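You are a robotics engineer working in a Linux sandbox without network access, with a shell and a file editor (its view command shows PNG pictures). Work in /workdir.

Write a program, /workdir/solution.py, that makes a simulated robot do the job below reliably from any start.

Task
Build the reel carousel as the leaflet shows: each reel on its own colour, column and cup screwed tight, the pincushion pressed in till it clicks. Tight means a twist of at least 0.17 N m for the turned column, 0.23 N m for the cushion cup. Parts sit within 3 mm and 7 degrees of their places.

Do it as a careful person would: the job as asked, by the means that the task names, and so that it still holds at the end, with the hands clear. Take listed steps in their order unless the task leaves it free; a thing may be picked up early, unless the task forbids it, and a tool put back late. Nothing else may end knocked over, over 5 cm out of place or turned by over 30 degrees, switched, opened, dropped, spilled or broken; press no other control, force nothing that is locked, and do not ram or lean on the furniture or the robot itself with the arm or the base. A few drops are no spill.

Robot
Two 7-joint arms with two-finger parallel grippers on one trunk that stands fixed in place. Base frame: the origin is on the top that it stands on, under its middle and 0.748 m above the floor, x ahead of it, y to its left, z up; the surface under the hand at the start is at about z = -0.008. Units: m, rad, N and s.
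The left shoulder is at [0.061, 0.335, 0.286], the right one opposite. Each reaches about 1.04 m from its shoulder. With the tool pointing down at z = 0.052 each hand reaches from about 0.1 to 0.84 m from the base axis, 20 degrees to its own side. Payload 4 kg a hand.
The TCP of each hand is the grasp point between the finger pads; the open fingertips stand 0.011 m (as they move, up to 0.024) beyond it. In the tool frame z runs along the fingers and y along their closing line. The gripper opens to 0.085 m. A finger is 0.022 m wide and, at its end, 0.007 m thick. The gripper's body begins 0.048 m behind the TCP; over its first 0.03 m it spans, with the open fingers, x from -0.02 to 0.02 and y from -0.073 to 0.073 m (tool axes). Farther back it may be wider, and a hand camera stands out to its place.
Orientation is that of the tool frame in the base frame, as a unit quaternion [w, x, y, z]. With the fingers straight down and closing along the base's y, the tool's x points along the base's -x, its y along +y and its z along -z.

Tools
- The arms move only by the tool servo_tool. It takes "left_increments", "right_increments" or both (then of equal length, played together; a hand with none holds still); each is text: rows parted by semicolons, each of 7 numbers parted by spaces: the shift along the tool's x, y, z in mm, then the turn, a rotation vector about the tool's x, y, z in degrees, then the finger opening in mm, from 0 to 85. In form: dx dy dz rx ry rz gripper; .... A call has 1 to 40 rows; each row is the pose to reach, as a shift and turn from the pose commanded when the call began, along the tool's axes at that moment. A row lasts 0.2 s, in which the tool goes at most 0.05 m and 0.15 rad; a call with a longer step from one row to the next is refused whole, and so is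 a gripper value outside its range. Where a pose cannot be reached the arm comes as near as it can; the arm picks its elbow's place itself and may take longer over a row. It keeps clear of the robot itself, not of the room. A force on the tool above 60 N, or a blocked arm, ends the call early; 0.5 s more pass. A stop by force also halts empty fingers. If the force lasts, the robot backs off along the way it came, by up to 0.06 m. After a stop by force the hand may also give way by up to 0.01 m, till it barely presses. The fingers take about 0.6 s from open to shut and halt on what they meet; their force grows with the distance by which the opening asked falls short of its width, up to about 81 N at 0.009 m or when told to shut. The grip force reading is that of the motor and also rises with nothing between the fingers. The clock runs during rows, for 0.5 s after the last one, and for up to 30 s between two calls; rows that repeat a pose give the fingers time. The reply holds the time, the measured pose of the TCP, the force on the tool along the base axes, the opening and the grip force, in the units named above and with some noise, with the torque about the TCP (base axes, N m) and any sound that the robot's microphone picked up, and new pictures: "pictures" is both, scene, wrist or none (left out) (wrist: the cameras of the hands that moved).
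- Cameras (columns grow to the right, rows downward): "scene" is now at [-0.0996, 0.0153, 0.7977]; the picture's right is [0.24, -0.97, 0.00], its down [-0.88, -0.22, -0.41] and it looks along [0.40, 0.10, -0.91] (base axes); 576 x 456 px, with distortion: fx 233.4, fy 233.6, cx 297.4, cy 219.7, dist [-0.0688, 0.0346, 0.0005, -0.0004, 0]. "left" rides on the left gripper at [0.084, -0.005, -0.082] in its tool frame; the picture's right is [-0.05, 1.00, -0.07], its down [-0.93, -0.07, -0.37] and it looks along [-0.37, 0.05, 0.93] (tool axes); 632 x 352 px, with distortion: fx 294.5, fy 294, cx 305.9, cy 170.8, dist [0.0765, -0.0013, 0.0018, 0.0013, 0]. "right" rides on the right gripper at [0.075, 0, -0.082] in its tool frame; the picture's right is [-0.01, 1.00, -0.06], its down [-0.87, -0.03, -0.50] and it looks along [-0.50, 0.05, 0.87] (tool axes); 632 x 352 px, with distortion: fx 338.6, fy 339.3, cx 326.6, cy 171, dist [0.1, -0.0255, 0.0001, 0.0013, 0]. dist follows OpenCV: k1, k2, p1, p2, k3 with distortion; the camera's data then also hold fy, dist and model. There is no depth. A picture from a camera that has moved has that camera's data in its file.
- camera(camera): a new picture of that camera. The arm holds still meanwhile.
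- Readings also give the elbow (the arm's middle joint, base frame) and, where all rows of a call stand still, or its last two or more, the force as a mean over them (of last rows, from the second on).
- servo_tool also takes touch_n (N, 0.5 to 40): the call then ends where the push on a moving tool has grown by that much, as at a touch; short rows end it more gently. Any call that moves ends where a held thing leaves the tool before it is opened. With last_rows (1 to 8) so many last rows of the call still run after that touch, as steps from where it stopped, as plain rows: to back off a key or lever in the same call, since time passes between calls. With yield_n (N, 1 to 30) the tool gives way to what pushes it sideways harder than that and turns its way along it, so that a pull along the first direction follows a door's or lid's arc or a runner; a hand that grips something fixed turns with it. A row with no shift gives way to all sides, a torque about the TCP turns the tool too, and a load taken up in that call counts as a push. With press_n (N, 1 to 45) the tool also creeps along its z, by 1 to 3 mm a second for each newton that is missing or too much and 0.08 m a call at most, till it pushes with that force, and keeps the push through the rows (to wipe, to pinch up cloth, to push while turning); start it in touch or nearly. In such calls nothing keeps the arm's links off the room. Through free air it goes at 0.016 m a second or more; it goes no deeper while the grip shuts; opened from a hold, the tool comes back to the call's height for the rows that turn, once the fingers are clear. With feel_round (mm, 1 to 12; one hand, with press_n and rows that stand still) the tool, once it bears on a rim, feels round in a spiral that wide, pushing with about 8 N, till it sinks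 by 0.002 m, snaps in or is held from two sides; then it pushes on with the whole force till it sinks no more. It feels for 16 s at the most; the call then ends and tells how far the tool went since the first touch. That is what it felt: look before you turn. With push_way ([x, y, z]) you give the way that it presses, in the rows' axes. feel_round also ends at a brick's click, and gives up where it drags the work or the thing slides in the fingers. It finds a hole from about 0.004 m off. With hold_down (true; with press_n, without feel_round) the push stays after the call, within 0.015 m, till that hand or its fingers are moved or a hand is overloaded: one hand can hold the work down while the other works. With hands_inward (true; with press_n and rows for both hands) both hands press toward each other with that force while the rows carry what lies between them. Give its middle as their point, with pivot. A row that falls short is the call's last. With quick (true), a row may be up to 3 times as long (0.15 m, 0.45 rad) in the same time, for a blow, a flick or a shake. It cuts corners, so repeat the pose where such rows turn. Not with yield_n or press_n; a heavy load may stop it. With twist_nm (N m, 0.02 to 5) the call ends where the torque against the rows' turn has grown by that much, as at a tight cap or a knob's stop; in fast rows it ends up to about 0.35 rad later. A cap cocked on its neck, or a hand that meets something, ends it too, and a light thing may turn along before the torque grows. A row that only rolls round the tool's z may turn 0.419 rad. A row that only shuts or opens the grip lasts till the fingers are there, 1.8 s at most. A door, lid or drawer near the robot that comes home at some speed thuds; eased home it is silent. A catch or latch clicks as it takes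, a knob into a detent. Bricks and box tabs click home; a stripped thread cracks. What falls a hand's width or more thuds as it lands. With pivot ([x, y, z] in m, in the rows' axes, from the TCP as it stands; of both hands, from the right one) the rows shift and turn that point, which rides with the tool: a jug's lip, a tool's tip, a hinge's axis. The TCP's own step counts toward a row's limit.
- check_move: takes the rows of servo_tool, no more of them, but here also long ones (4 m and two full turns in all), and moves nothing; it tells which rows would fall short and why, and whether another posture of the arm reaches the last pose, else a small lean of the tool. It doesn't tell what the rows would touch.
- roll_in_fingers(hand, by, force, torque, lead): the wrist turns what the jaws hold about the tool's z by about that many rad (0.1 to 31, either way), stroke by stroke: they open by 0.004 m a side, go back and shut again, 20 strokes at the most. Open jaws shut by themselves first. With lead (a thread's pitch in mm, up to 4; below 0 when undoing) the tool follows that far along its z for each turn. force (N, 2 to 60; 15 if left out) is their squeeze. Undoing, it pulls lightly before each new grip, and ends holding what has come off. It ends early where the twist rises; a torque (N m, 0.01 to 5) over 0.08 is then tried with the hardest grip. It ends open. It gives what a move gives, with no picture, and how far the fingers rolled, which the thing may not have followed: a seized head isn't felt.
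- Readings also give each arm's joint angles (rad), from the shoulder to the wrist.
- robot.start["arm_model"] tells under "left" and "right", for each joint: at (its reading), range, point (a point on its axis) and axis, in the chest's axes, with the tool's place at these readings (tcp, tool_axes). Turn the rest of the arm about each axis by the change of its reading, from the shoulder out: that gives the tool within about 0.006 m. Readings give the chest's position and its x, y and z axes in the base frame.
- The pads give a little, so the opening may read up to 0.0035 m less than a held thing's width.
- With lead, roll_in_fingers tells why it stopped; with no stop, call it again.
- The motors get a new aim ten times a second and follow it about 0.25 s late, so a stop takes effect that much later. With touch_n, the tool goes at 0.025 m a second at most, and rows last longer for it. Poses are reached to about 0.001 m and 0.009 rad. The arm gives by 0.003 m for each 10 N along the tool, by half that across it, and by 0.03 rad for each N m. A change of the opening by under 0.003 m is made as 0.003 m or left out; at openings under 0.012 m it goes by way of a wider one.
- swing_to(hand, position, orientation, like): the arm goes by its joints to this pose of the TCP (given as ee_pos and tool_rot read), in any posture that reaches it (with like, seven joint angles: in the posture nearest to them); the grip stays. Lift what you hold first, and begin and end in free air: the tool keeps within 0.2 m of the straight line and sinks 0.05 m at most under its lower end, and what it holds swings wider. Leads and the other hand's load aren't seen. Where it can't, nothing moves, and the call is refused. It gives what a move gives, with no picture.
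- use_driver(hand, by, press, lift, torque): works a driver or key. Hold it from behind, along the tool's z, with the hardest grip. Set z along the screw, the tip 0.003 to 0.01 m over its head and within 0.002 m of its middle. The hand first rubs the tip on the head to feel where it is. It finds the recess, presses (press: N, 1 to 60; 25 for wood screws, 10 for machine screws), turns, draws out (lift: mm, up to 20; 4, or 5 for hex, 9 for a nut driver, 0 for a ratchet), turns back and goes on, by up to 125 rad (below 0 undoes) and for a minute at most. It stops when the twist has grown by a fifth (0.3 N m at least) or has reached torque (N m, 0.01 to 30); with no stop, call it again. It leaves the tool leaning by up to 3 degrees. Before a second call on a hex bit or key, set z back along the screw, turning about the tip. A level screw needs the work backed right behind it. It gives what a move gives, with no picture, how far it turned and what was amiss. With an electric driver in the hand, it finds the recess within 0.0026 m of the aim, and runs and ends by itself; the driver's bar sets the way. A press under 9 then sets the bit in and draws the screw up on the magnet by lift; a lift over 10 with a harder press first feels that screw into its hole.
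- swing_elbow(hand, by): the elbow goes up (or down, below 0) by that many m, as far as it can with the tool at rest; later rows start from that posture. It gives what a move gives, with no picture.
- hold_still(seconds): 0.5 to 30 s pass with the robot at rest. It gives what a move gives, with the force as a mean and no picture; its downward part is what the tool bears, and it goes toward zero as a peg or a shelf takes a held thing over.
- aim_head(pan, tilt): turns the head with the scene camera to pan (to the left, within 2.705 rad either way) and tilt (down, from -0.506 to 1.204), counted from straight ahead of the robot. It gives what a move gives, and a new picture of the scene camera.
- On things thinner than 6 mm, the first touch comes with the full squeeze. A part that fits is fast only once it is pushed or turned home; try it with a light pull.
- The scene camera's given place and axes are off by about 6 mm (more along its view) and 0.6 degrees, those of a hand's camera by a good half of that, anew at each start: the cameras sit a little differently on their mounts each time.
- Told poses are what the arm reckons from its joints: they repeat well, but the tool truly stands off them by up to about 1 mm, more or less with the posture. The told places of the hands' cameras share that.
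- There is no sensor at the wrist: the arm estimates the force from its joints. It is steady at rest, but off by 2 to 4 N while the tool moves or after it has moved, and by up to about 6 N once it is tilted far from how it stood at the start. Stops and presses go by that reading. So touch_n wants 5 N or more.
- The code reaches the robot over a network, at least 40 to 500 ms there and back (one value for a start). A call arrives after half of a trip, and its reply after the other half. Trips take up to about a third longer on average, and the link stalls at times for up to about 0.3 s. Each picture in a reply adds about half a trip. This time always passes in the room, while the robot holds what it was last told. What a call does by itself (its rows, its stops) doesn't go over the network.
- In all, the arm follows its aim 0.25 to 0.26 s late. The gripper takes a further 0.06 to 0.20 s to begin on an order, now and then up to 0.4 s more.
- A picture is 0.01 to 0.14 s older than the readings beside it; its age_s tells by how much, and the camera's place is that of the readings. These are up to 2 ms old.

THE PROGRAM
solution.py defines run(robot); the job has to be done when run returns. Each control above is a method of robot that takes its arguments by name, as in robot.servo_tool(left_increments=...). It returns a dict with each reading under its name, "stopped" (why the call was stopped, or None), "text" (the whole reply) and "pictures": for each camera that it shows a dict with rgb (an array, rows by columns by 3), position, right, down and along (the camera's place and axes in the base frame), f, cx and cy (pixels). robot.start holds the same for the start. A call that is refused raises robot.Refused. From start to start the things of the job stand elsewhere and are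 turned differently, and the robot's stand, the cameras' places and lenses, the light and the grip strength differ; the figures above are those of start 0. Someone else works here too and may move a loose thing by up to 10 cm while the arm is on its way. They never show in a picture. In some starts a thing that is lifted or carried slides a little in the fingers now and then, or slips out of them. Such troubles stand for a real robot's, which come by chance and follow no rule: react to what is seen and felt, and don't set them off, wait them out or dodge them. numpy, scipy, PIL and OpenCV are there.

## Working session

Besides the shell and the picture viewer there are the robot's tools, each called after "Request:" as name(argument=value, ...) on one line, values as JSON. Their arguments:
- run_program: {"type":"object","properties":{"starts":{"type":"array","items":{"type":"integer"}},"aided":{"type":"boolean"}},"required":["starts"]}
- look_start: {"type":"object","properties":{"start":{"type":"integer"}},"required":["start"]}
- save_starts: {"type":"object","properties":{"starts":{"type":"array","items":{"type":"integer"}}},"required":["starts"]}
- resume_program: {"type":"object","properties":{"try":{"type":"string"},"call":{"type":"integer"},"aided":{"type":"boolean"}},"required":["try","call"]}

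Start 0 reads:
clock: 0.0
left_ee_pos: [0.4756, 0.4086, 0.2707]
left_tool_rot: [0.0, 0.001, 1.0, 0.0]
left_force: [0.0, 0.0, 0.0]
left_moment: [0.0, 0.0, 0.0]
left_width: 0.0853
left_grip_force: 0.0
left_joint angles: [0.232, 0.33, 0.579, 1.625, -0.188, 1.244, -2.758]
left_elbow: [0.1971, 0.3042, 0.683]
right_ee_pos: [0.4472, -0.107, 0.2714]
right_tool_rot: [0.0, 0.001, 1.0, 0.0]
right_force: [0.0, 0.0, 0.0]
right_moment: [0.0, 0.0, 0.0]
right_width: 0.0853
right_grip_force: 0.0
right_joint angles: [0.188, 0.407, -0.487, 1.515, 0.194, 1.269, 2.442]
right_elbow: [0.2219, -0.305, 0.674]
chest position: [0.0, -0.0, 0.286]
chest axes: [[1.0, -0.0002, 0.0], [0.0002, 1.0, 0.0], [0.0, 0.0, 1.0]]
head pan, tilt: [0.246, 1.147]
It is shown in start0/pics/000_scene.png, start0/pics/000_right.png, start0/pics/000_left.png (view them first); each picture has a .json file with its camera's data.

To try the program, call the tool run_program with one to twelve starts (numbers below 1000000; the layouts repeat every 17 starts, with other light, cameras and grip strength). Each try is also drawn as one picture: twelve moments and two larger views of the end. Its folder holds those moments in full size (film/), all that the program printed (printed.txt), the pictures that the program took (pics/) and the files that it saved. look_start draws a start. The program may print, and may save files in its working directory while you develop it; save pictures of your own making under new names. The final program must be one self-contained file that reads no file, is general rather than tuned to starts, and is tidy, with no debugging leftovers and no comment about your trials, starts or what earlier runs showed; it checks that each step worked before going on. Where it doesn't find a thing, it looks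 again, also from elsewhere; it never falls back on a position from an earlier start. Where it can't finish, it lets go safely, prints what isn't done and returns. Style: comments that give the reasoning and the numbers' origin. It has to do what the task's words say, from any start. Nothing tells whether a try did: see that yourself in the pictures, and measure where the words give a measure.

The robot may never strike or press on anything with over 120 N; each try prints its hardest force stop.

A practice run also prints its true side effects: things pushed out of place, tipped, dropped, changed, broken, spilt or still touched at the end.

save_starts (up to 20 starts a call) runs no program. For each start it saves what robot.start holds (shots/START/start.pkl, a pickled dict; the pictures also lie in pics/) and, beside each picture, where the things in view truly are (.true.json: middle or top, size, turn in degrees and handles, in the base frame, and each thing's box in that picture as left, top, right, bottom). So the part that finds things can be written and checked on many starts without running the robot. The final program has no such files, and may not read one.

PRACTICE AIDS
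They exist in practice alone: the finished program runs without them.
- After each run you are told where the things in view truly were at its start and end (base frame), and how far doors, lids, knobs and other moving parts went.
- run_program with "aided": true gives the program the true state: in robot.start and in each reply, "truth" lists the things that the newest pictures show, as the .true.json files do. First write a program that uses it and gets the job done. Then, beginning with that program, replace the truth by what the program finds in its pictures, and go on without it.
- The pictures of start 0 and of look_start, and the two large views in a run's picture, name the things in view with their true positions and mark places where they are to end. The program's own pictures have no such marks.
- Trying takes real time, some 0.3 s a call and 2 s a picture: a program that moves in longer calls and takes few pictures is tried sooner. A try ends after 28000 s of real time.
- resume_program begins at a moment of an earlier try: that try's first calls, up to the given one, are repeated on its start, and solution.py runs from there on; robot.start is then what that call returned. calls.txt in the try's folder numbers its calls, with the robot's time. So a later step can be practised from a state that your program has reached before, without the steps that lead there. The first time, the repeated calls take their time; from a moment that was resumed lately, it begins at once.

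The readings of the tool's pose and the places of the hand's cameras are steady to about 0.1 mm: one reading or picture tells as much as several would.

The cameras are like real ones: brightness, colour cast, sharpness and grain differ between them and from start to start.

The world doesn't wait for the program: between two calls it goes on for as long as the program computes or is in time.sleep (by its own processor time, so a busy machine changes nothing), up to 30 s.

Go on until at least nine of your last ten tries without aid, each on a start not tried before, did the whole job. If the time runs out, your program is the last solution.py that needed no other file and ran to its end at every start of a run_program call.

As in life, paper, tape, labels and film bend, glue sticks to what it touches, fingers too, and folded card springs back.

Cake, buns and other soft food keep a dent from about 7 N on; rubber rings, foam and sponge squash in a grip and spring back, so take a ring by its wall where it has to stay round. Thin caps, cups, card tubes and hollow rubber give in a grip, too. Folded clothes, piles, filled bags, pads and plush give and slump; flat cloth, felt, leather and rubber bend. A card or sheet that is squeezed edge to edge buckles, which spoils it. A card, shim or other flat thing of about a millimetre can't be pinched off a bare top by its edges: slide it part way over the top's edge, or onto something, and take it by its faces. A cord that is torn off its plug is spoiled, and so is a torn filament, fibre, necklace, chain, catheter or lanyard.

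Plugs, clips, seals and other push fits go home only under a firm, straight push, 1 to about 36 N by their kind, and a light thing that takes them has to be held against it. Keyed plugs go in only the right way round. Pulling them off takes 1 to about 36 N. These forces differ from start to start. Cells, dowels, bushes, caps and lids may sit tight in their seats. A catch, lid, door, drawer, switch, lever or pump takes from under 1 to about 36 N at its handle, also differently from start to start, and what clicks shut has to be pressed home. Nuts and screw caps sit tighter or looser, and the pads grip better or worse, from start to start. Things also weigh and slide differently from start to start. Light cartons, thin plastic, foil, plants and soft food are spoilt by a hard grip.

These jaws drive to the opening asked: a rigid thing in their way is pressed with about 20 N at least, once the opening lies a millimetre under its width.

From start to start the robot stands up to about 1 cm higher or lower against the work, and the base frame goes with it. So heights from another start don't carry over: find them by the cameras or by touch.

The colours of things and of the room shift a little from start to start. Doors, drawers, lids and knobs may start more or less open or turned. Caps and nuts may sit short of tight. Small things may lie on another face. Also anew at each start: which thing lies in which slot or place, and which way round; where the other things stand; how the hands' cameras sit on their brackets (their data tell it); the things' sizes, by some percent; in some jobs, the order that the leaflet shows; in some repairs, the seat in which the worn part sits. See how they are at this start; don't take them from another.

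```bash
cd /workdir && ls -laR . | head -50 && cat start0/pics/*.json && nproc && free -g && python3 -c "import cv2, scipy, numpy; print(cv2.__version__, scipy.__version__, numpy.__version__)"
```

```text
.:
total 16
drwxr-xr-x  4 agent agent 4096 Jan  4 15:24 .
drwxr-xr-x 22 root  root  4096 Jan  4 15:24 ..
drwxr-xr-x  2 agent agent 4096 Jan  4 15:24 pics
drwxr-xr-x  3 agent agent 4096 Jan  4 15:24 start0

./pics:
total 8
drwxr-xr-x 2 agent agent 4096 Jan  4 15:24 .
drwxr-xr-x 4 agent agent 4096 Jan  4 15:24 ..

./start0:
total 12
drwxr-xr-x 3 agent agent 4096 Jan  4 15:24 .
drwxr-xr-x 4 agent agent 4096 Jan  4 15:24 ..
drwxr-xr-x 2 agent agent 4096 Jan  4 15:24 pics

./start0/pics:
total 904
drwxr-xr-x 2 agent agent   4096 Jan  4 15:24 .
drwxr-xr-x 3 agent agent   4096 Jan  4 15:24 ..
-rw-r--r-- 1 agent agent    276 Jan  1  1970 000_left.json
-rw-r--r-- 1 agent agent 232976 Jan  1  1970 000_left.png
-rw-r--r-- 1 agent agent    272 Jan  1  1970 000_right.json
-rw-r--r-- 1 agent agent 297827 Jan  1  1970 000_right.png
-rw-r--r-- 1 agent agent    278 Jan  1  1970 000_scene.json
-rw-r--r-- 1 agent agent 371069 Jan  1  1970 000_scene.png
{"position": [0.3922, 0.4038, 0.3534], "right": [0.0508, 0.9961, 0.0718], "down": [0.9273, -0.0738, 0.3671], "along": [0.3709, 0.0479, -0.9275], "f": 294.5, "cx": 305.9, "cy": 170.8, "fy": 294.0, "dist": [0.0765, -0.0013, 0.0018, 0.0013, 0], "model": "radial", "age_s": 0.128}{"position": [0.372, -0.1079, 0.3538], "right": [0.0078, 0.9983, 0.0581], "down": [0.8665, -0.0357, 0.498], "along": [0.4992, 0.0465, -0.8652], "f": 338.6, "cx": 326.6, "cy": 171.0, "fy": 339.3, "dist": [0.1, -0.0255, 0.0001, 0.0013, 0], "model": "radial", "age_s": 0.124}{"position": [-0.0996, 0.0153, 0.7977], "right": [0.2441, -0.9698, 0.0], "down": [-0.8839, -0.2225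, -0.4114], "along": [0.3989, 0.1004, -0.9115], "f": 233.4, "cx": 297.4, "cy": 219.7, "fy": 233.6, "dist": [-0.0688, 0.0346, 0.0005, -0.0004, 0], "model": "radial", "age_s": 0.122}2
               total        used        free      shared  buff/cache   available
Mem:               3           0           3           0           0           3
Swap:              0           0           0
4.12.0 1.16.1 2.3.5
```

View /workdir/start0/pics/000_scene.png

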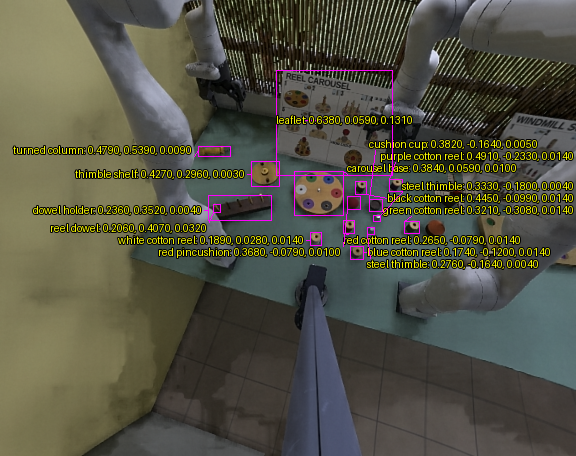

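View /workdir/start0/pics/000_right.png

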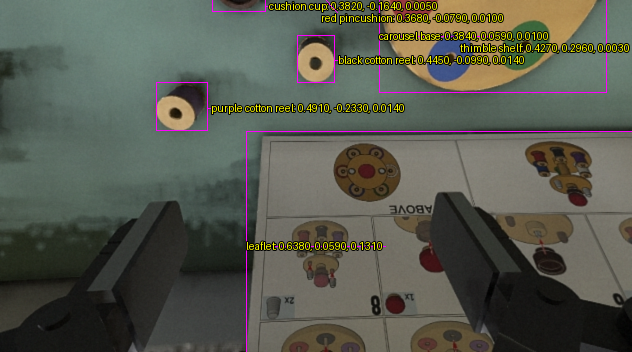

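View /workdir/start0/pics/000_left.png

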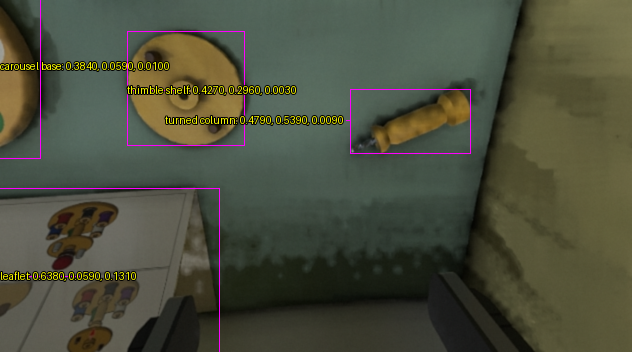

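Request:
save_starts(starts=[0,1,2,3,4,5,6,7,8,9,10,11,12,13,14,15,16,17,18,19])

```text
shots/0: start.pkl, pics/000_scene.true.json, pics/000_right.true.json, pics/000_left.true.json
shots/1: start.pkl, pics/000_scene.true.json, pics/000_right.true.json, pics/000_left.true.json
shots/2: start.pkl, pics/000_scene.true.json, pics/000_right.true.json, pics/000_left.true.json
shots/3: start.pkl, pics/000_scene.true.json, pics/000_right.true.json, pics/000_left.true.json
shots/4: start.pkl, pics/000_scene.true.json, pics/000_right.true.json, pics/000_left.true.json
shots/5: start.pkl, pics/000_scene.true.json, pics/000_right.true.json, pics/000_left.true.json
shots/6: start.pkl, pics/000_scene.true.json, pics/000_right.true.json, pics/000_left.true.json
shots/7: start.pkl, pics/000_scene.true.json, pics/000_right.true.json, pics/000_left.true.json
shots/8: start.pkl, pics/000_scene.true.json, pics/000_right.true.json, pics/000_left.true.json
shots/9: start.pkl, pics/000_scene.true.json, pics/000_right.true.json, pics/000_left.true.json
shots/10: start.pkl, pics/000_scene.true.json, pics/000_right.true.json, pics/000_left.true.json
shots/11: start.pkl, pics/000_scene.true.json, pics/000_right.true.json, pics/000_left.true.json
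shots/12: start.pkl, pics/000_scene.true.json, pics/000_right.true.json, pics/000_left.true.json
shots/13: start.pkl, pics/000_scene.true.json, pics/000_right.true.json, pics/000_left.true.json
shots/14: start.pkl, pics/000_scene.true.json, pics/000_right.true.json, pics/000_left.true.json
shots/15: start.pkl, pics/000_scene.true.json, pics/000_right.true.json, pics/000_left.true.json
shots/16: start.pkl, pics/000_scene.true.json, pics/000_right.true.json, pics/000_left.true.json
shots/17: start.pkl, pics/000_scene.true.json, pics/000_right.true.json, pics/000_left.true.json
shots/18: start.pkl, pics/000_scene.true.json, pics/000_right.true.json, pics/000_left.true.json
shots/19: start.pkl, pics/000_scene.true.json, pics/000_right.true.json, pics/000_left.true.json
```

Request:
look_start(start=1)

```text
clock: 0.0
left_ee_pos: [0.0648, 0.8009, 0.2394]
left_tool_rot: [0.0, 0.0, 1.0, 0.0]
left_force: [0.0, 0.0, 0.0]
left_moment: [0.0, 0.0, 0.0]
left_width: 0.0852
left_grip_force: 0.2
left_joint angles: [-1.361, 0.445, 0.304, 1.52, -0.138, 1.197, -1.452]
left_elbow: [0.092, 0.5101, 0.6649]
right_ee_pos: [0.3695, 0.0699, 0.2138]
right_tool_rot: [0.0, 0.001, 1.0, 0.0]
right_force: [0.0, 0.0, 0.0]
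right_moment: [0.0, 0.0, 0.0]
right_width: 0.0852
right_grip_force: 0.0
right_joint angles: [0.887, 0.543, -0.038, 1.431, 0.023, 1.169, 2.211]
right_elbow: [0.201, -0.1649, 0.6459]
chest position: [-0.0, 0.0001, 0.2858]
chest axes: [[1.0, -0.0002, 0.0], [0.0002, 1.0, 0.0], [0.0, 0.0, 1.0]]
head pan, tilt: [0.564, 1.07]
pictures: runs/002_start1/pics/000_scene.png, runs/002_start1/pics/000_right.png, runs/002_start1/pics/000_left.png
```

```bash
cd /workdir && ls -R shots/0 runs; cat shots/0/pics/000_scene.true.json; python3 -c "
import pickle
d=pickle.load(open('shots/0/start.pkl','rb'))
for k,v in d.items():
    if k=='pictures':
        for c,p in v.items(): print(c,{a:(b if a!='rgb' else b.shape) for a,b in p.items()})
    else: print(k,repr(v))
"
```

```text
runs:
002_start1

runs/002_start1:
pics

runs/002_start1/pics:
000_left.json
000_left.png
000_right.json
000_right.png
000_scene.json
000_scene.png

shots/0:
pics
start.pkl

shots/0/pics:
000_left.json
000_left.png
000_left.true.json
000_right.json
000_right.png
000_right.true.json
000_scene.json
000_scene.png
000_scene.true.json
{"time_s": 0.0, "things": [{"name": "carousel base", "centre": [0.384, 0.059, 0.01], "size": [0.195, 0.195, 0.036], "yaw": -83.0, "tilt": 0, "foot_top_z": [-0.008, 0.027], "box": [294, 171, 343, 215]}, {"name": "red cotton reel", "centre": [0.265, -0.079, 0.014], "size": [0.034, 0.034, 0.044], "yaw": 67.0, "tilt": 0, "foot_top_z": [-0.008, 0.036], "box": [343, 220, 354, 233]}, {"name": "reel dowel", "centre": [0.206, 0.407, 0.032], "size": [0.008, 0.008, 0.068], "yaw": -113.0, "tilt": 0, "foot_top_z": [-0.002, 0.066], "box": [213, 204, 220, 212]}, {"name": "blue cotton reel", "centre": [0.174, -0.12, 0.014], "size": [0.034, 0.034, 0.044], "yaw": -153.0, "tilt": 0, "foot_top_z": [-0.008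, 0.036], "box": [350, 246, 363, 259]}, {"name": "green cotton reel", "centre": [0.321, -0.308, 0.014], "size": [0.034, 0.034, 0.044], "yaw": -72.0, "tilt": 0, "foot_top_z": [-0.008, 0.036], "box": [404, 221, 419, 233]}, {"name": "white cotton reel", "centre": [0.189, 0.028, 0.014], "size": [0.034, 0.034, 0.044], "yaw": 20.0, "tilt": 0, "foot_top_z": [-0.008, 0.036], "box": [310, 232, 321, 245]}, {"name": "purple cotton reel", "centre": [0.491, -0.233, 0.014], "size": [0.034, 0.034, 0.044], "yaw": -168.0, "tilt": 0, "foot_top_z": [-0.008, 0.036], "box": [389, 179, 402, 191]}, {"name": "black cotton reel", "centre": [0.445, -0.099, 0.014], "size": [0.034, 0.034, 0.044], "yaw": 172.0, "tilt": 0, "foot_top_z": [-0.008, 0.036], "box": [355, 181, 366, 194]}, {"name": "thimble shelf", "centre": [0.427, 0.296, 0.003], "size": [0.118, 0.118, 0.023], "yaw": 33.0, "tilt": 0, "foot_top_z": [-0.008, 0.015], "box": [251, 161, 279, 186]}, {"name": "steel thimble", "centre": [0.276, -0.164, 0.004], "size": [0.02, 0.02, 0.025], "yaw": -11.0, "tilt": 0, "foot_top_z": [-0.008, 0.017], "box": [367, 227, 374, 234]}, {"name": "steel thimble", "centre": [0.333, -0.18, 0.004], "size": [0.02, 0.02, 0.025], "yaw": 47.0, "tilt": 0, "foot_top_z": [-0.008, 0.017], "box": [373, 215, 380, 221]}, {"name": "turned column", "centre": [0.479, 0.539, 0.009], "size": [0.038, 0.038, 0.131], "yaw": -69.0, "tilt": 91, "foot_top_z": [-0.011, 0.03], "box": [198, 146, 230, 156]}, {"name": "cushion cup", "centre": [0.382, -0.164, 0.005], "size": [0.044, 0.044, 0.027], "yaw": 11.0, "tilt": 0, "foot_top_z": [-0.008, 0.019], "box": [369, 199, 382, 211]}, {"name": "red pincushion", "centre": [0.368, -0.079, 0.01], "size": [0.05, 0.05, 0.038], "yaw": 83.0, "tilt": 0, "foot_top_z": [-0.008, 0.029], "box": [347, 196, 360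, 209]}, {"name": "leaflet", "centre": [0.638, 0.059, 0.131], "size": [0.442, 0.203, 0.279], "yaw": -91.0, "tilt": 0, "foot_top_z": [-0.008, 0.271], "box": [276, 70, 392, 175]}, {"name": "dowel holder", "centre": [0.236, 0.352, 0.004], "size": [0.264, 0.053, 0.025], "yaw": -62.0, "tilt": 0, "foot_top_z": [-0.008, 0.017], "box": [208, 195, 271, 220]}]}stopped None
text 'clock: 0.0\nleft_ee_pos: [0.4756, 0.4086, 0.2707]\nleft_tool_rot: [0.0, 0.001, 1.0, 0.0]\nleft_force: [0.0, 0.0, 0.0]\nleft_moment: [0.0, 0.0, 0.0]\nleft_width: 0.0853\nleft_grip_force: 0.0\nleft_joint angles: [0.232, 0.33, 0.579, 1.625, -0.188, 1.244, -2.758]\nleft_elbow: [0.1971, 0.3042, 0.683]\nright_ee_pos: [0.4472, -0.107, 0.2714]\nright_tool_rot: [0.0, 0.001, 1.0, 0.0]\nright_force: [0.0, 0.0, 0.0]\nright_moment: [0.0, 0.0, 0.0]\nright_width: 0.0853\nright_grip_force: 0.0\nright_joint angles: [0.188, 0.407, -0.487, 1.515, 0.194, 1.269, 2.442]\nright_elbow: [0.2219, -0.305, 0.674]\nchest position: [0.0, -0.0, 0.286]\nchest axes: [[1.0, -0.0002, 0.0], [0.0002, 1.0, 0.0], [0.0, 0.0, 1.0]]\nhead pan, tilt: [0.246, 1.147]'
clock 0.0
left_ee_pos [0.4756, 0.4086, 0.2707]
left_tool_rot [0.0, 0.001, 1.0, 0.0]
left_force [0.0, 0.0, 0.0]
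left_moment [0.0, 0.0, 0.0]
left_width 0.0853
left_grip_force 0.0
left_joint angles [0.232, 0.33, 0.579, 1.625, -0.188, 1.244, -2.758]
left_elbow [0.1971, 0.3042, 0.683]
right_ee_pos [0.4472, -0.107, 0.2714]
right_tool_rot [0.0, 0.001, 1.0, 0.0]
right_force [0.0, 0.0, 0.0]
right_moment [0.0, 0.0, 0.0]
right_width 0.0853
right_grip_force 0.0
right_joint angles [0.188, 0.407, -0.487, 1.515, 0.194, 1.269, 2.442]
right_elbow [0.2219, -0.305, 0.674]
chest position [0.0, -0.0, 0.286]
chest axes [[1.0, -0.0002, 0.0], [0.0002, 1.0, 0.0], [0.0, 0.0, 1.0]]
head pan, tilt [0.246, 1.147]
scene {'position': array([-0.0996,  0.0153,  0.7977]), 'right': array([ 0.2441, -0.9698,  0.    ]), 'down': array([-0.8839, -0.2225, -0.4114]), 'along': array([ 0.3989,  0.1004, -0.9115]), 'f': 233.4, 'cx': 297.4, 'cy': 219.7, 'fy': 233.6, 'dist': array([-0.0688,  0.0346,  0.0005, -0.0004,  0.    ]), 'model': 'radial', 'age_s': 0.122, 'rgb': (456, 576, 3)}
right {'position': array([ 0.372 , -0.1079,  0.3538]), 'right': array([0.0078, 0.9983, 0.0581]), 'down': array([ 0.8665, -0.0357,  0.498 ]), 'along': array([ 0.4992,  0.0465, -0.8652]), 'f': 338.6, 'cx': 326.6, 'cy': 171.0, 'fy': 339.3, 'dist': array([ 0.1   , -0.0255,  0.0001,  0.0013,  0.    ]), 'model': 'radial', 'age_s': 0.124, 'rgb': (352, 632, 3)}
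left {'position': array([0.3922, 0.4038, 0.3534]), 'right': array([0.0508, 0.9961, 0.0718]), 'down': array([ 0.9273, -0.0738,  0.3671]), 'along': array([ 0.3709,  0.0479, -0.9275]), 'f': 294.5, 'cx': 305.9, 'cy': 170.8, 'fy': 294.0, 'dist': array([ 0.0765, -0.0013,  0.0018,  0.0013,  0.    ]), 'model': 'radial', 'age_s': 0.128, 'rgb': (352, 632, 3)}
arm_model {'left': {'at': [0.23265, 0.32987, 0.57858, 1.62473, -0.18797, 1.24372, -2.75779], 'range': [[-3.05433, 3.05433], [-2.19911, 2.19911], [-3.05433, 3.05433], [0.03491, 2.53073], [-3.05433, 3.05433], [-2.04204, 2.04204], [-3.05433, 3.05433]], 'point': [[0.06, 0.33, -0.1283], [0.0612, 0.3352, 0.0], [0.129, 0.3257, 0.1991], [0.1973, 0.304, 0.397], [0.3824, 0.3717, 0.3288], [0.4755, 0.4089, 0.2947], [0.4755, 0.4087, 0.1272]], 'axis': [[0.0, 0.0, -1.0], [0.2306, 0.973, 0.0], [0.3153, -0.0747, 0.9461], [-0.3104, 0.9339, 0.1772], [0.8785, 0.353, -0.3219], [-0.3728, 0.9279, 0.0002], [-0.0007, 0.0, -1.0]], 'slides': [False, False, False, False, False, False, False], 'tcp': [0.4754, 0.4087, -0.0148], 'tool_axes': [[-1.0, 0.0018, 0.0007], [0.0018, 1.0, 0.0], [-0.0007, 0.0, -1.0]]}, 'right': {'at': [0.18832, 0.40579, -0.48607, 1.51547, 0.19443, 1.26833, 2.44102], 'range': [[-3.05433, 3.05433], [-2.19911, 2.19911], [-3.05433, 3.05433], [0.03491, 2.53073], [-3.05433, 3.05433], [-2.04204, 2.04204], [-3.05433, 3.05433]], 'point': [[0.06, -0.33, -0.1283], [0.061, -0.3353, 0.0], [0.1438, -0.326, 0.1933], [0.2216, -0.3054, 0.3878], [0.3702, -0.1724, 0.3269], [0.4475, -0.1072, 0.2954], [0.4474, -0.107, 0.1279]], 'axis': [[0.0, 0.0, 1.0], [-0.1872, 0.9823, 0.0], [-0.3878, -0.0739, -0.9188], [-0.5872, 0.7882, 0.1844], [-0.7309, -0.6142, 0.2977], [-0.6433, 0.7656, 0.0], [-0.0002, -0.0001, 1.0]], 'slides': [False, False, False, False, False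, False, False], 'tcp': [0.4475, -0.107, -0.0141], 'tool_axes': [[-1.0, 0.0018, -0.0002], [0.0018, 1.0, 0.0002], [0.0002, 0.0001, -1.0]]}}
```

View /workdir/runs/002_start1/pics/000_scene.png

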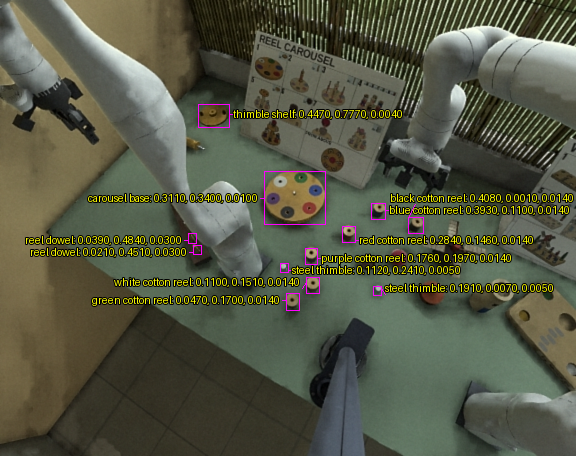

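```bash
cd /workdir && mkdir -p dev && cat > dev/lay.py <<'E'
import json,pickle,numpy as np
from PIL import Image
ims=[]
for s in range(20):
    d=pickle.load(open(f'shots/{s}/start.pkl','rb'))
    T={}
    for c in ['scene','left','right']:
        for t in json.load(open(f'shots/{s}/pics/000_{c}.true.json'))['things']:
            T[(t['name'],tuple(t['centre']))]=t
    print('==',s,d['left_ee_pos'],d['right_ee_pos'],d['head pan, tilt'], d['left_tool_rot'],d['right_tool_rot'])
    print('; '.join(f"{t['name'].replace(' cotton reel','')} {t['centre'][0]:.2f},{t['centre'][1]:.2f}"+(f" t{t['tilt']}" if t['tilt'] else '')+(f" y{t['yaw']:.0f}" if t['name'] in('leaflet','dowel holder','turned column') else '') for t in T.values()), [t['foot_top_z'] for t in T.values() if t['name']=='carousel base'])
    ims.append(d['pictures']['scene']['rgb'])
for k in range(2):
    Image.fromarray(np.vstack([np.hstack(ims[9*k+3*i:9*k+3*i+3]) for i in range(3)])).save(f'dev/m{k}.png')
E
python3 dev/lay.py
```

```text
== 0 [0.4756, 0.4086, 0.2707] [0.4472, -0.107, 0.2714] [0.246, 1.147] [0.0, 0.001, 1.0, 0.0] [0.0, 0.001, 1.0, 0.0]
carousel base 0.38,0.06; red 0.27,-0.08; reel dowel 0.21,0.41; blue 0.17,-0.12; green 0.32,-0.31; white 0.19,0.03; purple 0.49,-0.23; black 0.45,-0.10; thimble shelf 0.43,0.30; steel thimble 0.28,-0.16; steel thimble 0.33,-0.18; turned column 0.48,0.54 t91 y-69; cushion cup 0.38,-0.16; red pincushion 0.37,-0.08; leaflet 0.64,0.06 y-91; dowel holder 0.24,0.35 y-62 [[-0.008, 0.027]]
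== 1 [0.0648, 0.8009, 0.2394] [0.3695, 0.0699, 0.2138] [0.564, 1.07] [0.0, 0.0, 1.0, 0.0] [0.0, 0.001, 1.0, 0.0]
carousel base 0.31,0.34; reel dowel 0.11,0.62; red 0.28,0.15; reel dowel 0.09,0.58; blue 0.39,0.11; reel dowel 0.08,0.55; green 0.05,0.17; reel dowel 0.06,0.52; white 0.11,0.15; reel dowel 0.04,0.48; purple 0.18,0.20; reel dowel 0.02,0.45; black 0.41,0.00; thimble shelf 0.45,0.78; steel thimble 0.11,0.24; steel thimble 0.19,0.01 [[-0.006, 0.026]]
== 2 [0.4297, 0.3325, 0.3039] [0.4427, -0.1236, 0.3049] [0.194, 1.066] [-0.001, 0.001, 1.0, 0.001] [0.0, 0.0, 1.0, 0.0]
carousel base 0.22,0.06; red 0.12,-0.21; blue 0.16,-0.28; reel dowel 0.19,0.37; green 0.13,-0.04; reel dowel 0.19,0.33; white 0.40,0.13; reel dowel 0.19,0.29; purple 0.20,-0.19; reel dowel 0.18,0.25; black 0.26,-0.07; thimble shelf 0.38,0.30; steel thimble 0.38,-0.03; steel thimble 0.36,-0.30; turned column 0.48,0.47 t91 y-102; cushion cup 0.33,-0.11 [[-0.009, 0.025]]
== 3 [0.453, -0.0775, 0.3481] [0.4117, -0.4729, 0.3054] [-0.183, 1.114] [-0.001, -0.001, 1.0, 0.0] [0.0, -0.001, 1.0, 0.0]
carousel base 0.37,-0.12; reel dowel 0.10,0.24; red 0.27,-0.23; reel dowel 0.10,0.20; blue 0.24,-0.36; reel dowel 0.11,0.15; green 0.33,-0.46; reel dowel 0.12,0.11; white 0.34,-0.39; reel dowel 0.13,0.07; purple 0.40,-0.25; reel dowel 0.14,0.03; black 0.50,-0.33; thimble shelf 0.55,0.23; steel thimble 0.14,-0.33; steel thimble 0.54,-0.40 [[-0.003, 0.033]]
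== 4 [0.5346, 0.5227, 0.2585] [0.3735, 0.0403, 0.2688] [0.525, 1.084] [0.0, 0.0, 1.0, -0.001] [0.0, 0.0, 1.0, 0.001]
carousel base 0.39,0.24; reel dowel 0.42,0.61; red 0.44,0.12; blue 0.42,0.05; green 0.30,-0.01; reel dowel 0.36,0.51; white 0.25,0.06; reel dowel 0.34,0.47; purple 0.25,0.18; black 0.11,-0.08; thimble shelf 0.21,0.47; steel thimble 0.39,0.01; steel thimble 0.23,0.11; turned column 0.48,0.40 t91 y-98; cushion cup 0.31,-0.19; red pincushion 0.38,-0.08 [[-0.008, 0.026]]
== 5 [0.374, -0.039, 0.331] [0.4332, -0.4871, 0.3104] [-0.384, 1.133] [0.0, 0.001, 1.0, 0.0] [0.001, -0.001, 1.0, -0.001]
carousel base 0.34,-0.20; reel dowel 0.27,0.18; reel dowel 0.26,0.14; blue 0.36,-0.37; reel dowel 0.25,0.10; green 0.19,-0.13; reel dowel 0.24,0.05; white 0.23,-0.39; reel dowel 0.23,0.01; purple 0.06,-0.52; reel dowel 0.22,-0.03; black 0.16,-0.19; thimble shelf 0.37,0.00; steel thimble 0.07,-0.24; steel thimble 0.36,-0.57; turned column 0.45,0.21 t91 y91 [[-0.002, 0.034]]
== 6 [0.5398, 0.0619, 0.2874] [0.3697, -0.2732, 0.3312] [-0.127, 1.056] [0.001, 0.0, 1.0, 0.0] [0.0, 0.0, 1.0, 0.0]
carousel base 0.39,-0.06; reel dowel 0.14,0.24; red 0.32,-0.41; reel dowel 0.14,0.20; blue 0.17,-0.15; reel dowel 0.14,0.16; green 0.23,-0.24; reel dowel 0.14,0.13; white 0.38,-0.40; reel dowel 0.14,0.09; purple 0.38,-0.36; reel dowel 0.14,0.05; black 0.44,-0.31; thimble shelf 0.33,0.15; steel thimble 0.50,-0.28; steel thimble 0.17,-0.33 [[-0.005, 0.027]]
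== 7 [0.0617, 0.6756, 0.3454] [0.3693, 0.0725, 0.289] [0.672, 0.979] [0.0, 0.0, 1.0, 0.0] [0.0, 0.0, 1.0, 0.0]
carousel base 0.36,0.41; reel dowel 0.10,0.70; red 0.16,0.25; reel dowel 0.12,0.67; blue 0.24,0.30; reel dowel 0.15,0.64; green 0.13,0.43; reel dowel 0.17,0.60; white 0.55,-0.04; reel dowel 0.20,0.57; purple 0.41,0.12; reel dowel 0.23,0.54; black 0.27,0.14; thimble shelf 0.38,0.58; steel thimble 0.33,0.06; steel thimble 0.19,0.10 [[-0.006, 0.03]]
== 8 [0.4965, 0.3226, 0.2432] [0.5056, -0.1986, 0.2347] [0.215, 1.178] [0.0, 0.0, 1.0, 0.0] [0.0, 0.0, 1.0, 0.0]
carousel base 0.23,0.15; reel dowel 0.31,0.53; red 0.44,-0.00; reel dowel 0.29,0.50; blue 0.49,-0.16; reel dowel 0.27,0.47; green 0.46,-0.05; reel dowel 0.25,0.44; white 0.46,0.06; reel dowel 0.23,0.41; purple 0.40,0.10; reel dowel 0.20,0.38; black 0.46,-0.23; thimble shelf 0.49,0.54; steel thimble 0.27,-0.08; steel thimble 0.32,-0.14 [[-0.01, 0.023]]
== 9 [0.513, 0.4357, 0.2857] [0.3665, -0.0826, 0.3316] [0.227, 1.147] [0.001, 0.0, 1.0, 0.0] [0.0, 0.0, 1.0, -0.001]
carousel base 0.31,0.18; red 0.45,0.08; blue 0.27,-0.21; green 0.45,0.21; white 0.45,-0.21; purple 0.14,-0.05; black 0.15,-0.10; thimble shelf 0.47,0.37; steel thimble 0.41,-0.03; steel thimble 0.31,-0.03; turned column 0.35,0.59 t91 y-52; cushion cup 0.47,-0.01; red pincushion 0.50,-0.27; dowel holder 0.32,0.41 y-96; mill roof 0.26,-0.29; leaflet 0.65,0.11 y-95 [[-0.001, 0.032]]
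== 10 [0.4174, 0.4343, 0.3236] [0.3754, 0.0264, 0.3487] [0.419, 1.201] [0.0, 0.0, 1.0, 0.0] [0.0, 0.0, 1.0, 0.0]
carousel base 0.39,0.10; red 0.15,-0.04; blue 0.40,-0.06; green 0.31,-0.05; white 0.37,-0.12; reel dowel 0.17,0.36; purple 0.59,-0.25; reel dowel 0.16,0.31; black 0.31,0.29; thimble shelf 0.36,0.43; steel thimble 0.19,0.17; steel thimble 0.50,-0.10; turned column 0.31,0.63 t91 y-52; cushion cup 0.24,0.11; red pincushion 0.46,-0.02; leaflet 0.60,0.13 y-91 [[0.0, 0.036]]
== 11 [0.5015, 0.21, 0.286] [0.422, -0.1833, 0.326] [0.061, 1.089] [0.0, 0.0, 1.0, 0.0] [0.001, 0.0, 1.0, 0.001]
carousel base 0.34,0.08; red 0.58,-0.20; reel dowel 0.20,0.41; blue 0.35,-0.14; reel dowel 0.20,0.38; green 0.39,-0.08; reel dowel 0.20,0.34; white 0.62,-0.14; reel dowel 0.20,0.30; purple 0.30,-0.25; reel dowel 0.20,0.26; black 0.17,-0.00; thimble shelf 0.35,0.31; steel thimble 0.35,-0.29; steel thimble 0.47,-0.06; turned column 0.00,0.18 t91 y-135 [[-0.008, 0.025]]
== 12 [0.4508, 0.0929, 0.2624] [0.4655, -0.281, 0.3308] [0.3, 1.201] [0.0, 0.0, 1.0, 0.0] [0.001, 0.001, 1.0, 0.0]
carousel base 0.29,0.04; red 0.15,-0.02; blue 0.21,-0.21; green 0.15,-0.25; white 0.14,-0.11; purple 0.06,-0.24; black 0.30,-0.31; thimble shelf 0.28,0.28; steel thimble 0.31,-0.23; turned column 0.45,0.34 t91 y-110; cushion cup 0.39,-0.09; red pincushion 0.32,-0.13; leaflet 0.54,0.03 y-94; sail cross 0.34,-0.47; sail holder 0.34,-0.47; mill roof 0.22,-0.36 [[-0.006, 0.027]]
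== 13 [0.4492, 0.1021, 0.322] [0.4126, -0.2032, 0.3397] [0.049, 1.082] [0.002, -0.001, 1.0, 0.0] [0.0, 0.0, 1.0, 0.001]
carousel base 0.42,0.02; red 0.19,0.01; blue 0.49,-0.21; green 0.33,-0.17; white 0.22,-0.35; purple 0.41,-0.20; black 0.26,-0.10; thimble shelf 0.41,0.25; steel thimble 0.35,-0.35; steel thimble 0.43,-0.37; turned column 0.20,0.35 t91 y-170; cushion cup 0.20,-0.13; red pincushion 0.45,-0.14; leaflet 0.63,0.03 y-80; mill roof 0.33,-0.45; dowel holder 0.18,0.17 y-58 [[-0.002, 0.03]]
== 14 [0.0645, 0.801, 0.2784] [0.3747, 0.0351, 0.2854] [0.908, 1.004] [0.0, 0.0, 1.0, 0.0] [0.0, 0.001, 1.0, 0.0]
carousel base 0.18,0.53; reel dowel 0.17,0.98; red 0.34,0.50; reel dowel 0.18,0.94; blue 0.39,0.43; reel dowel 0.19,0.91; green 0.26,0.31; reel dowel 0.21,0.87; white 0.32,0.32; reel dowel 0.22,0.83; purple 0.31,0.78; reel dowel 0.23,0.79; black 0.34,0.41; thimble shelf 0.45,1.00; steel thimble 0.48,0.27; steel thimble 0.45,0.38 [[-0.009, 0.025]]
== 15 [0.4596, 0.0168, 0.2339] [0.3865, -0.4366, 0.3071] [-0.143, 1.066] [0.0, 0.0, 1.0, 0.0] [0.0, 0.0, 1.0, -0.001]
carousel base 0.35,-0.03; reel dowel 0.38,0.33; red 0.36,-0.31; reel dowel 0.38,0.29; blue 0.18,-0.18; reel dowel 0.38,0.25; green 0.12,0.05; reel dowel 0.38,0.21; white 0.50,-0.42; reel dowel 0.37,0.17; purple 0.39,-0.21; reel dowel 0.37,0.13; black 0.33,-0.45; thimble shelf 0.55,0.24; steel thimble 0.15,-0.31; steel thimble 0.30,-0.30 [[-0.01, 0.025]]
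== 16 [0.3926, 0.5397, 0.3341] [0.3721, 0.0547, 0.3148] [0.721, 1.152] [-0.001, 0.001, 1.0, -0.001] [0.001, 0.0, 1.0, 0.0]
carousel base 0.31,0.26; reel dowel 0.34,0.64; red 0.38,0.10; reel dowel 0.35,0.60; blue 0.37,-0.03; reel dowel 0.36,0.56; green 0.49,0.14; reel dowel 0.37,0.51; white 0.28,-0.01; reel dowel 0.38,0.47; purple 0.46,0.23; reel dowel 0.39,0.43; black 0.12,0.19; thimble shelf 0.05,0.49; steel thimble 0.12,0.01; steel thimble 0.20,0.14 [[-0.008, 0.028]]
== 17 [0.5489, 0.39, 0.2396] [0.4469, -0.1098, 0.2661] [0.183, 1.07] [0.0, 0.0, 1.0, -0.001] [0.0, 0.001, 1.0, 0.0]
carousel base 0.38,0.06; red 0.27,-0.08; reel dowel 0.21,0.41; blue 0.17,-0.12; reel dowel 0.23,0.37; green 0.32,-0.31; reel dowel 0.25,0.33; white 0.19,0.03; reel dowel 0.27,0.30; purple 0.49,-0.23; reel dowel 0.29,0.26; black 0.45,-0.10; thimble shelf 0.43,0.30; steel thimble 0.28,-0.16; steel thimble 0.33,-0.18; turned column 0.48,0.54 t91 y-69 [[-0.008, 0.027]]
== 18 [0.0652, 0.8016, 0.297] [0.3741, 0.0373, 0.2808] [0.59, 1.049] [0.001, 0.001, 1.0, 0.0] [0.0, 0.0, 1.0, 0.0]
carousel base 0.31,0.34; reel dowel 0.11,0.62; red 0.28,0.15; reel dowel 0.09,0.58; blue 0.39,0.11; reel dowel 0.08,0.55; green 0.05,0.17; reel dowel 0.06,0.52; white 0.11,0.15; reel dowel 0.04,0.48; purple 0.18,0.20; black 0.41,0.00; thimble shelf 0.45,0.78; steel thimble 0.11,0.24; steel thimble 0.19,0.01; turned column 0.30,0.75 t91 y-85 [[-0.006, 0.026]]
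== 19 [0.4533, 0.299, 0.2497] [0.3729, -0.0517, 0.3149] [0.134, 1.145] [0.0, 0.0, 1.0, 0.0] [0.0, 0.0, 1.0, 0.0]
carousel base 0.22,0.06; red 0.12,-0.21; reel dowel 0.19,0.41; blue 0.16,-0.28; reel dowel 0.19,0.37; green 0.13,-0.04; reel dowel 0.19,0.33; white 0.40,0.13; reel dowel 0.19,0.29; purple 0.20,-0.19; reel dowel 0.18,0.25; black 0.26,-0.07; thimble shelf 0.38,0.30; steel thimble 0.38,-0.03; steel thimble 0.36,-0.30; turned column 0.48,0.47 t91 y-101 [[-0.009, 0.025]]
```

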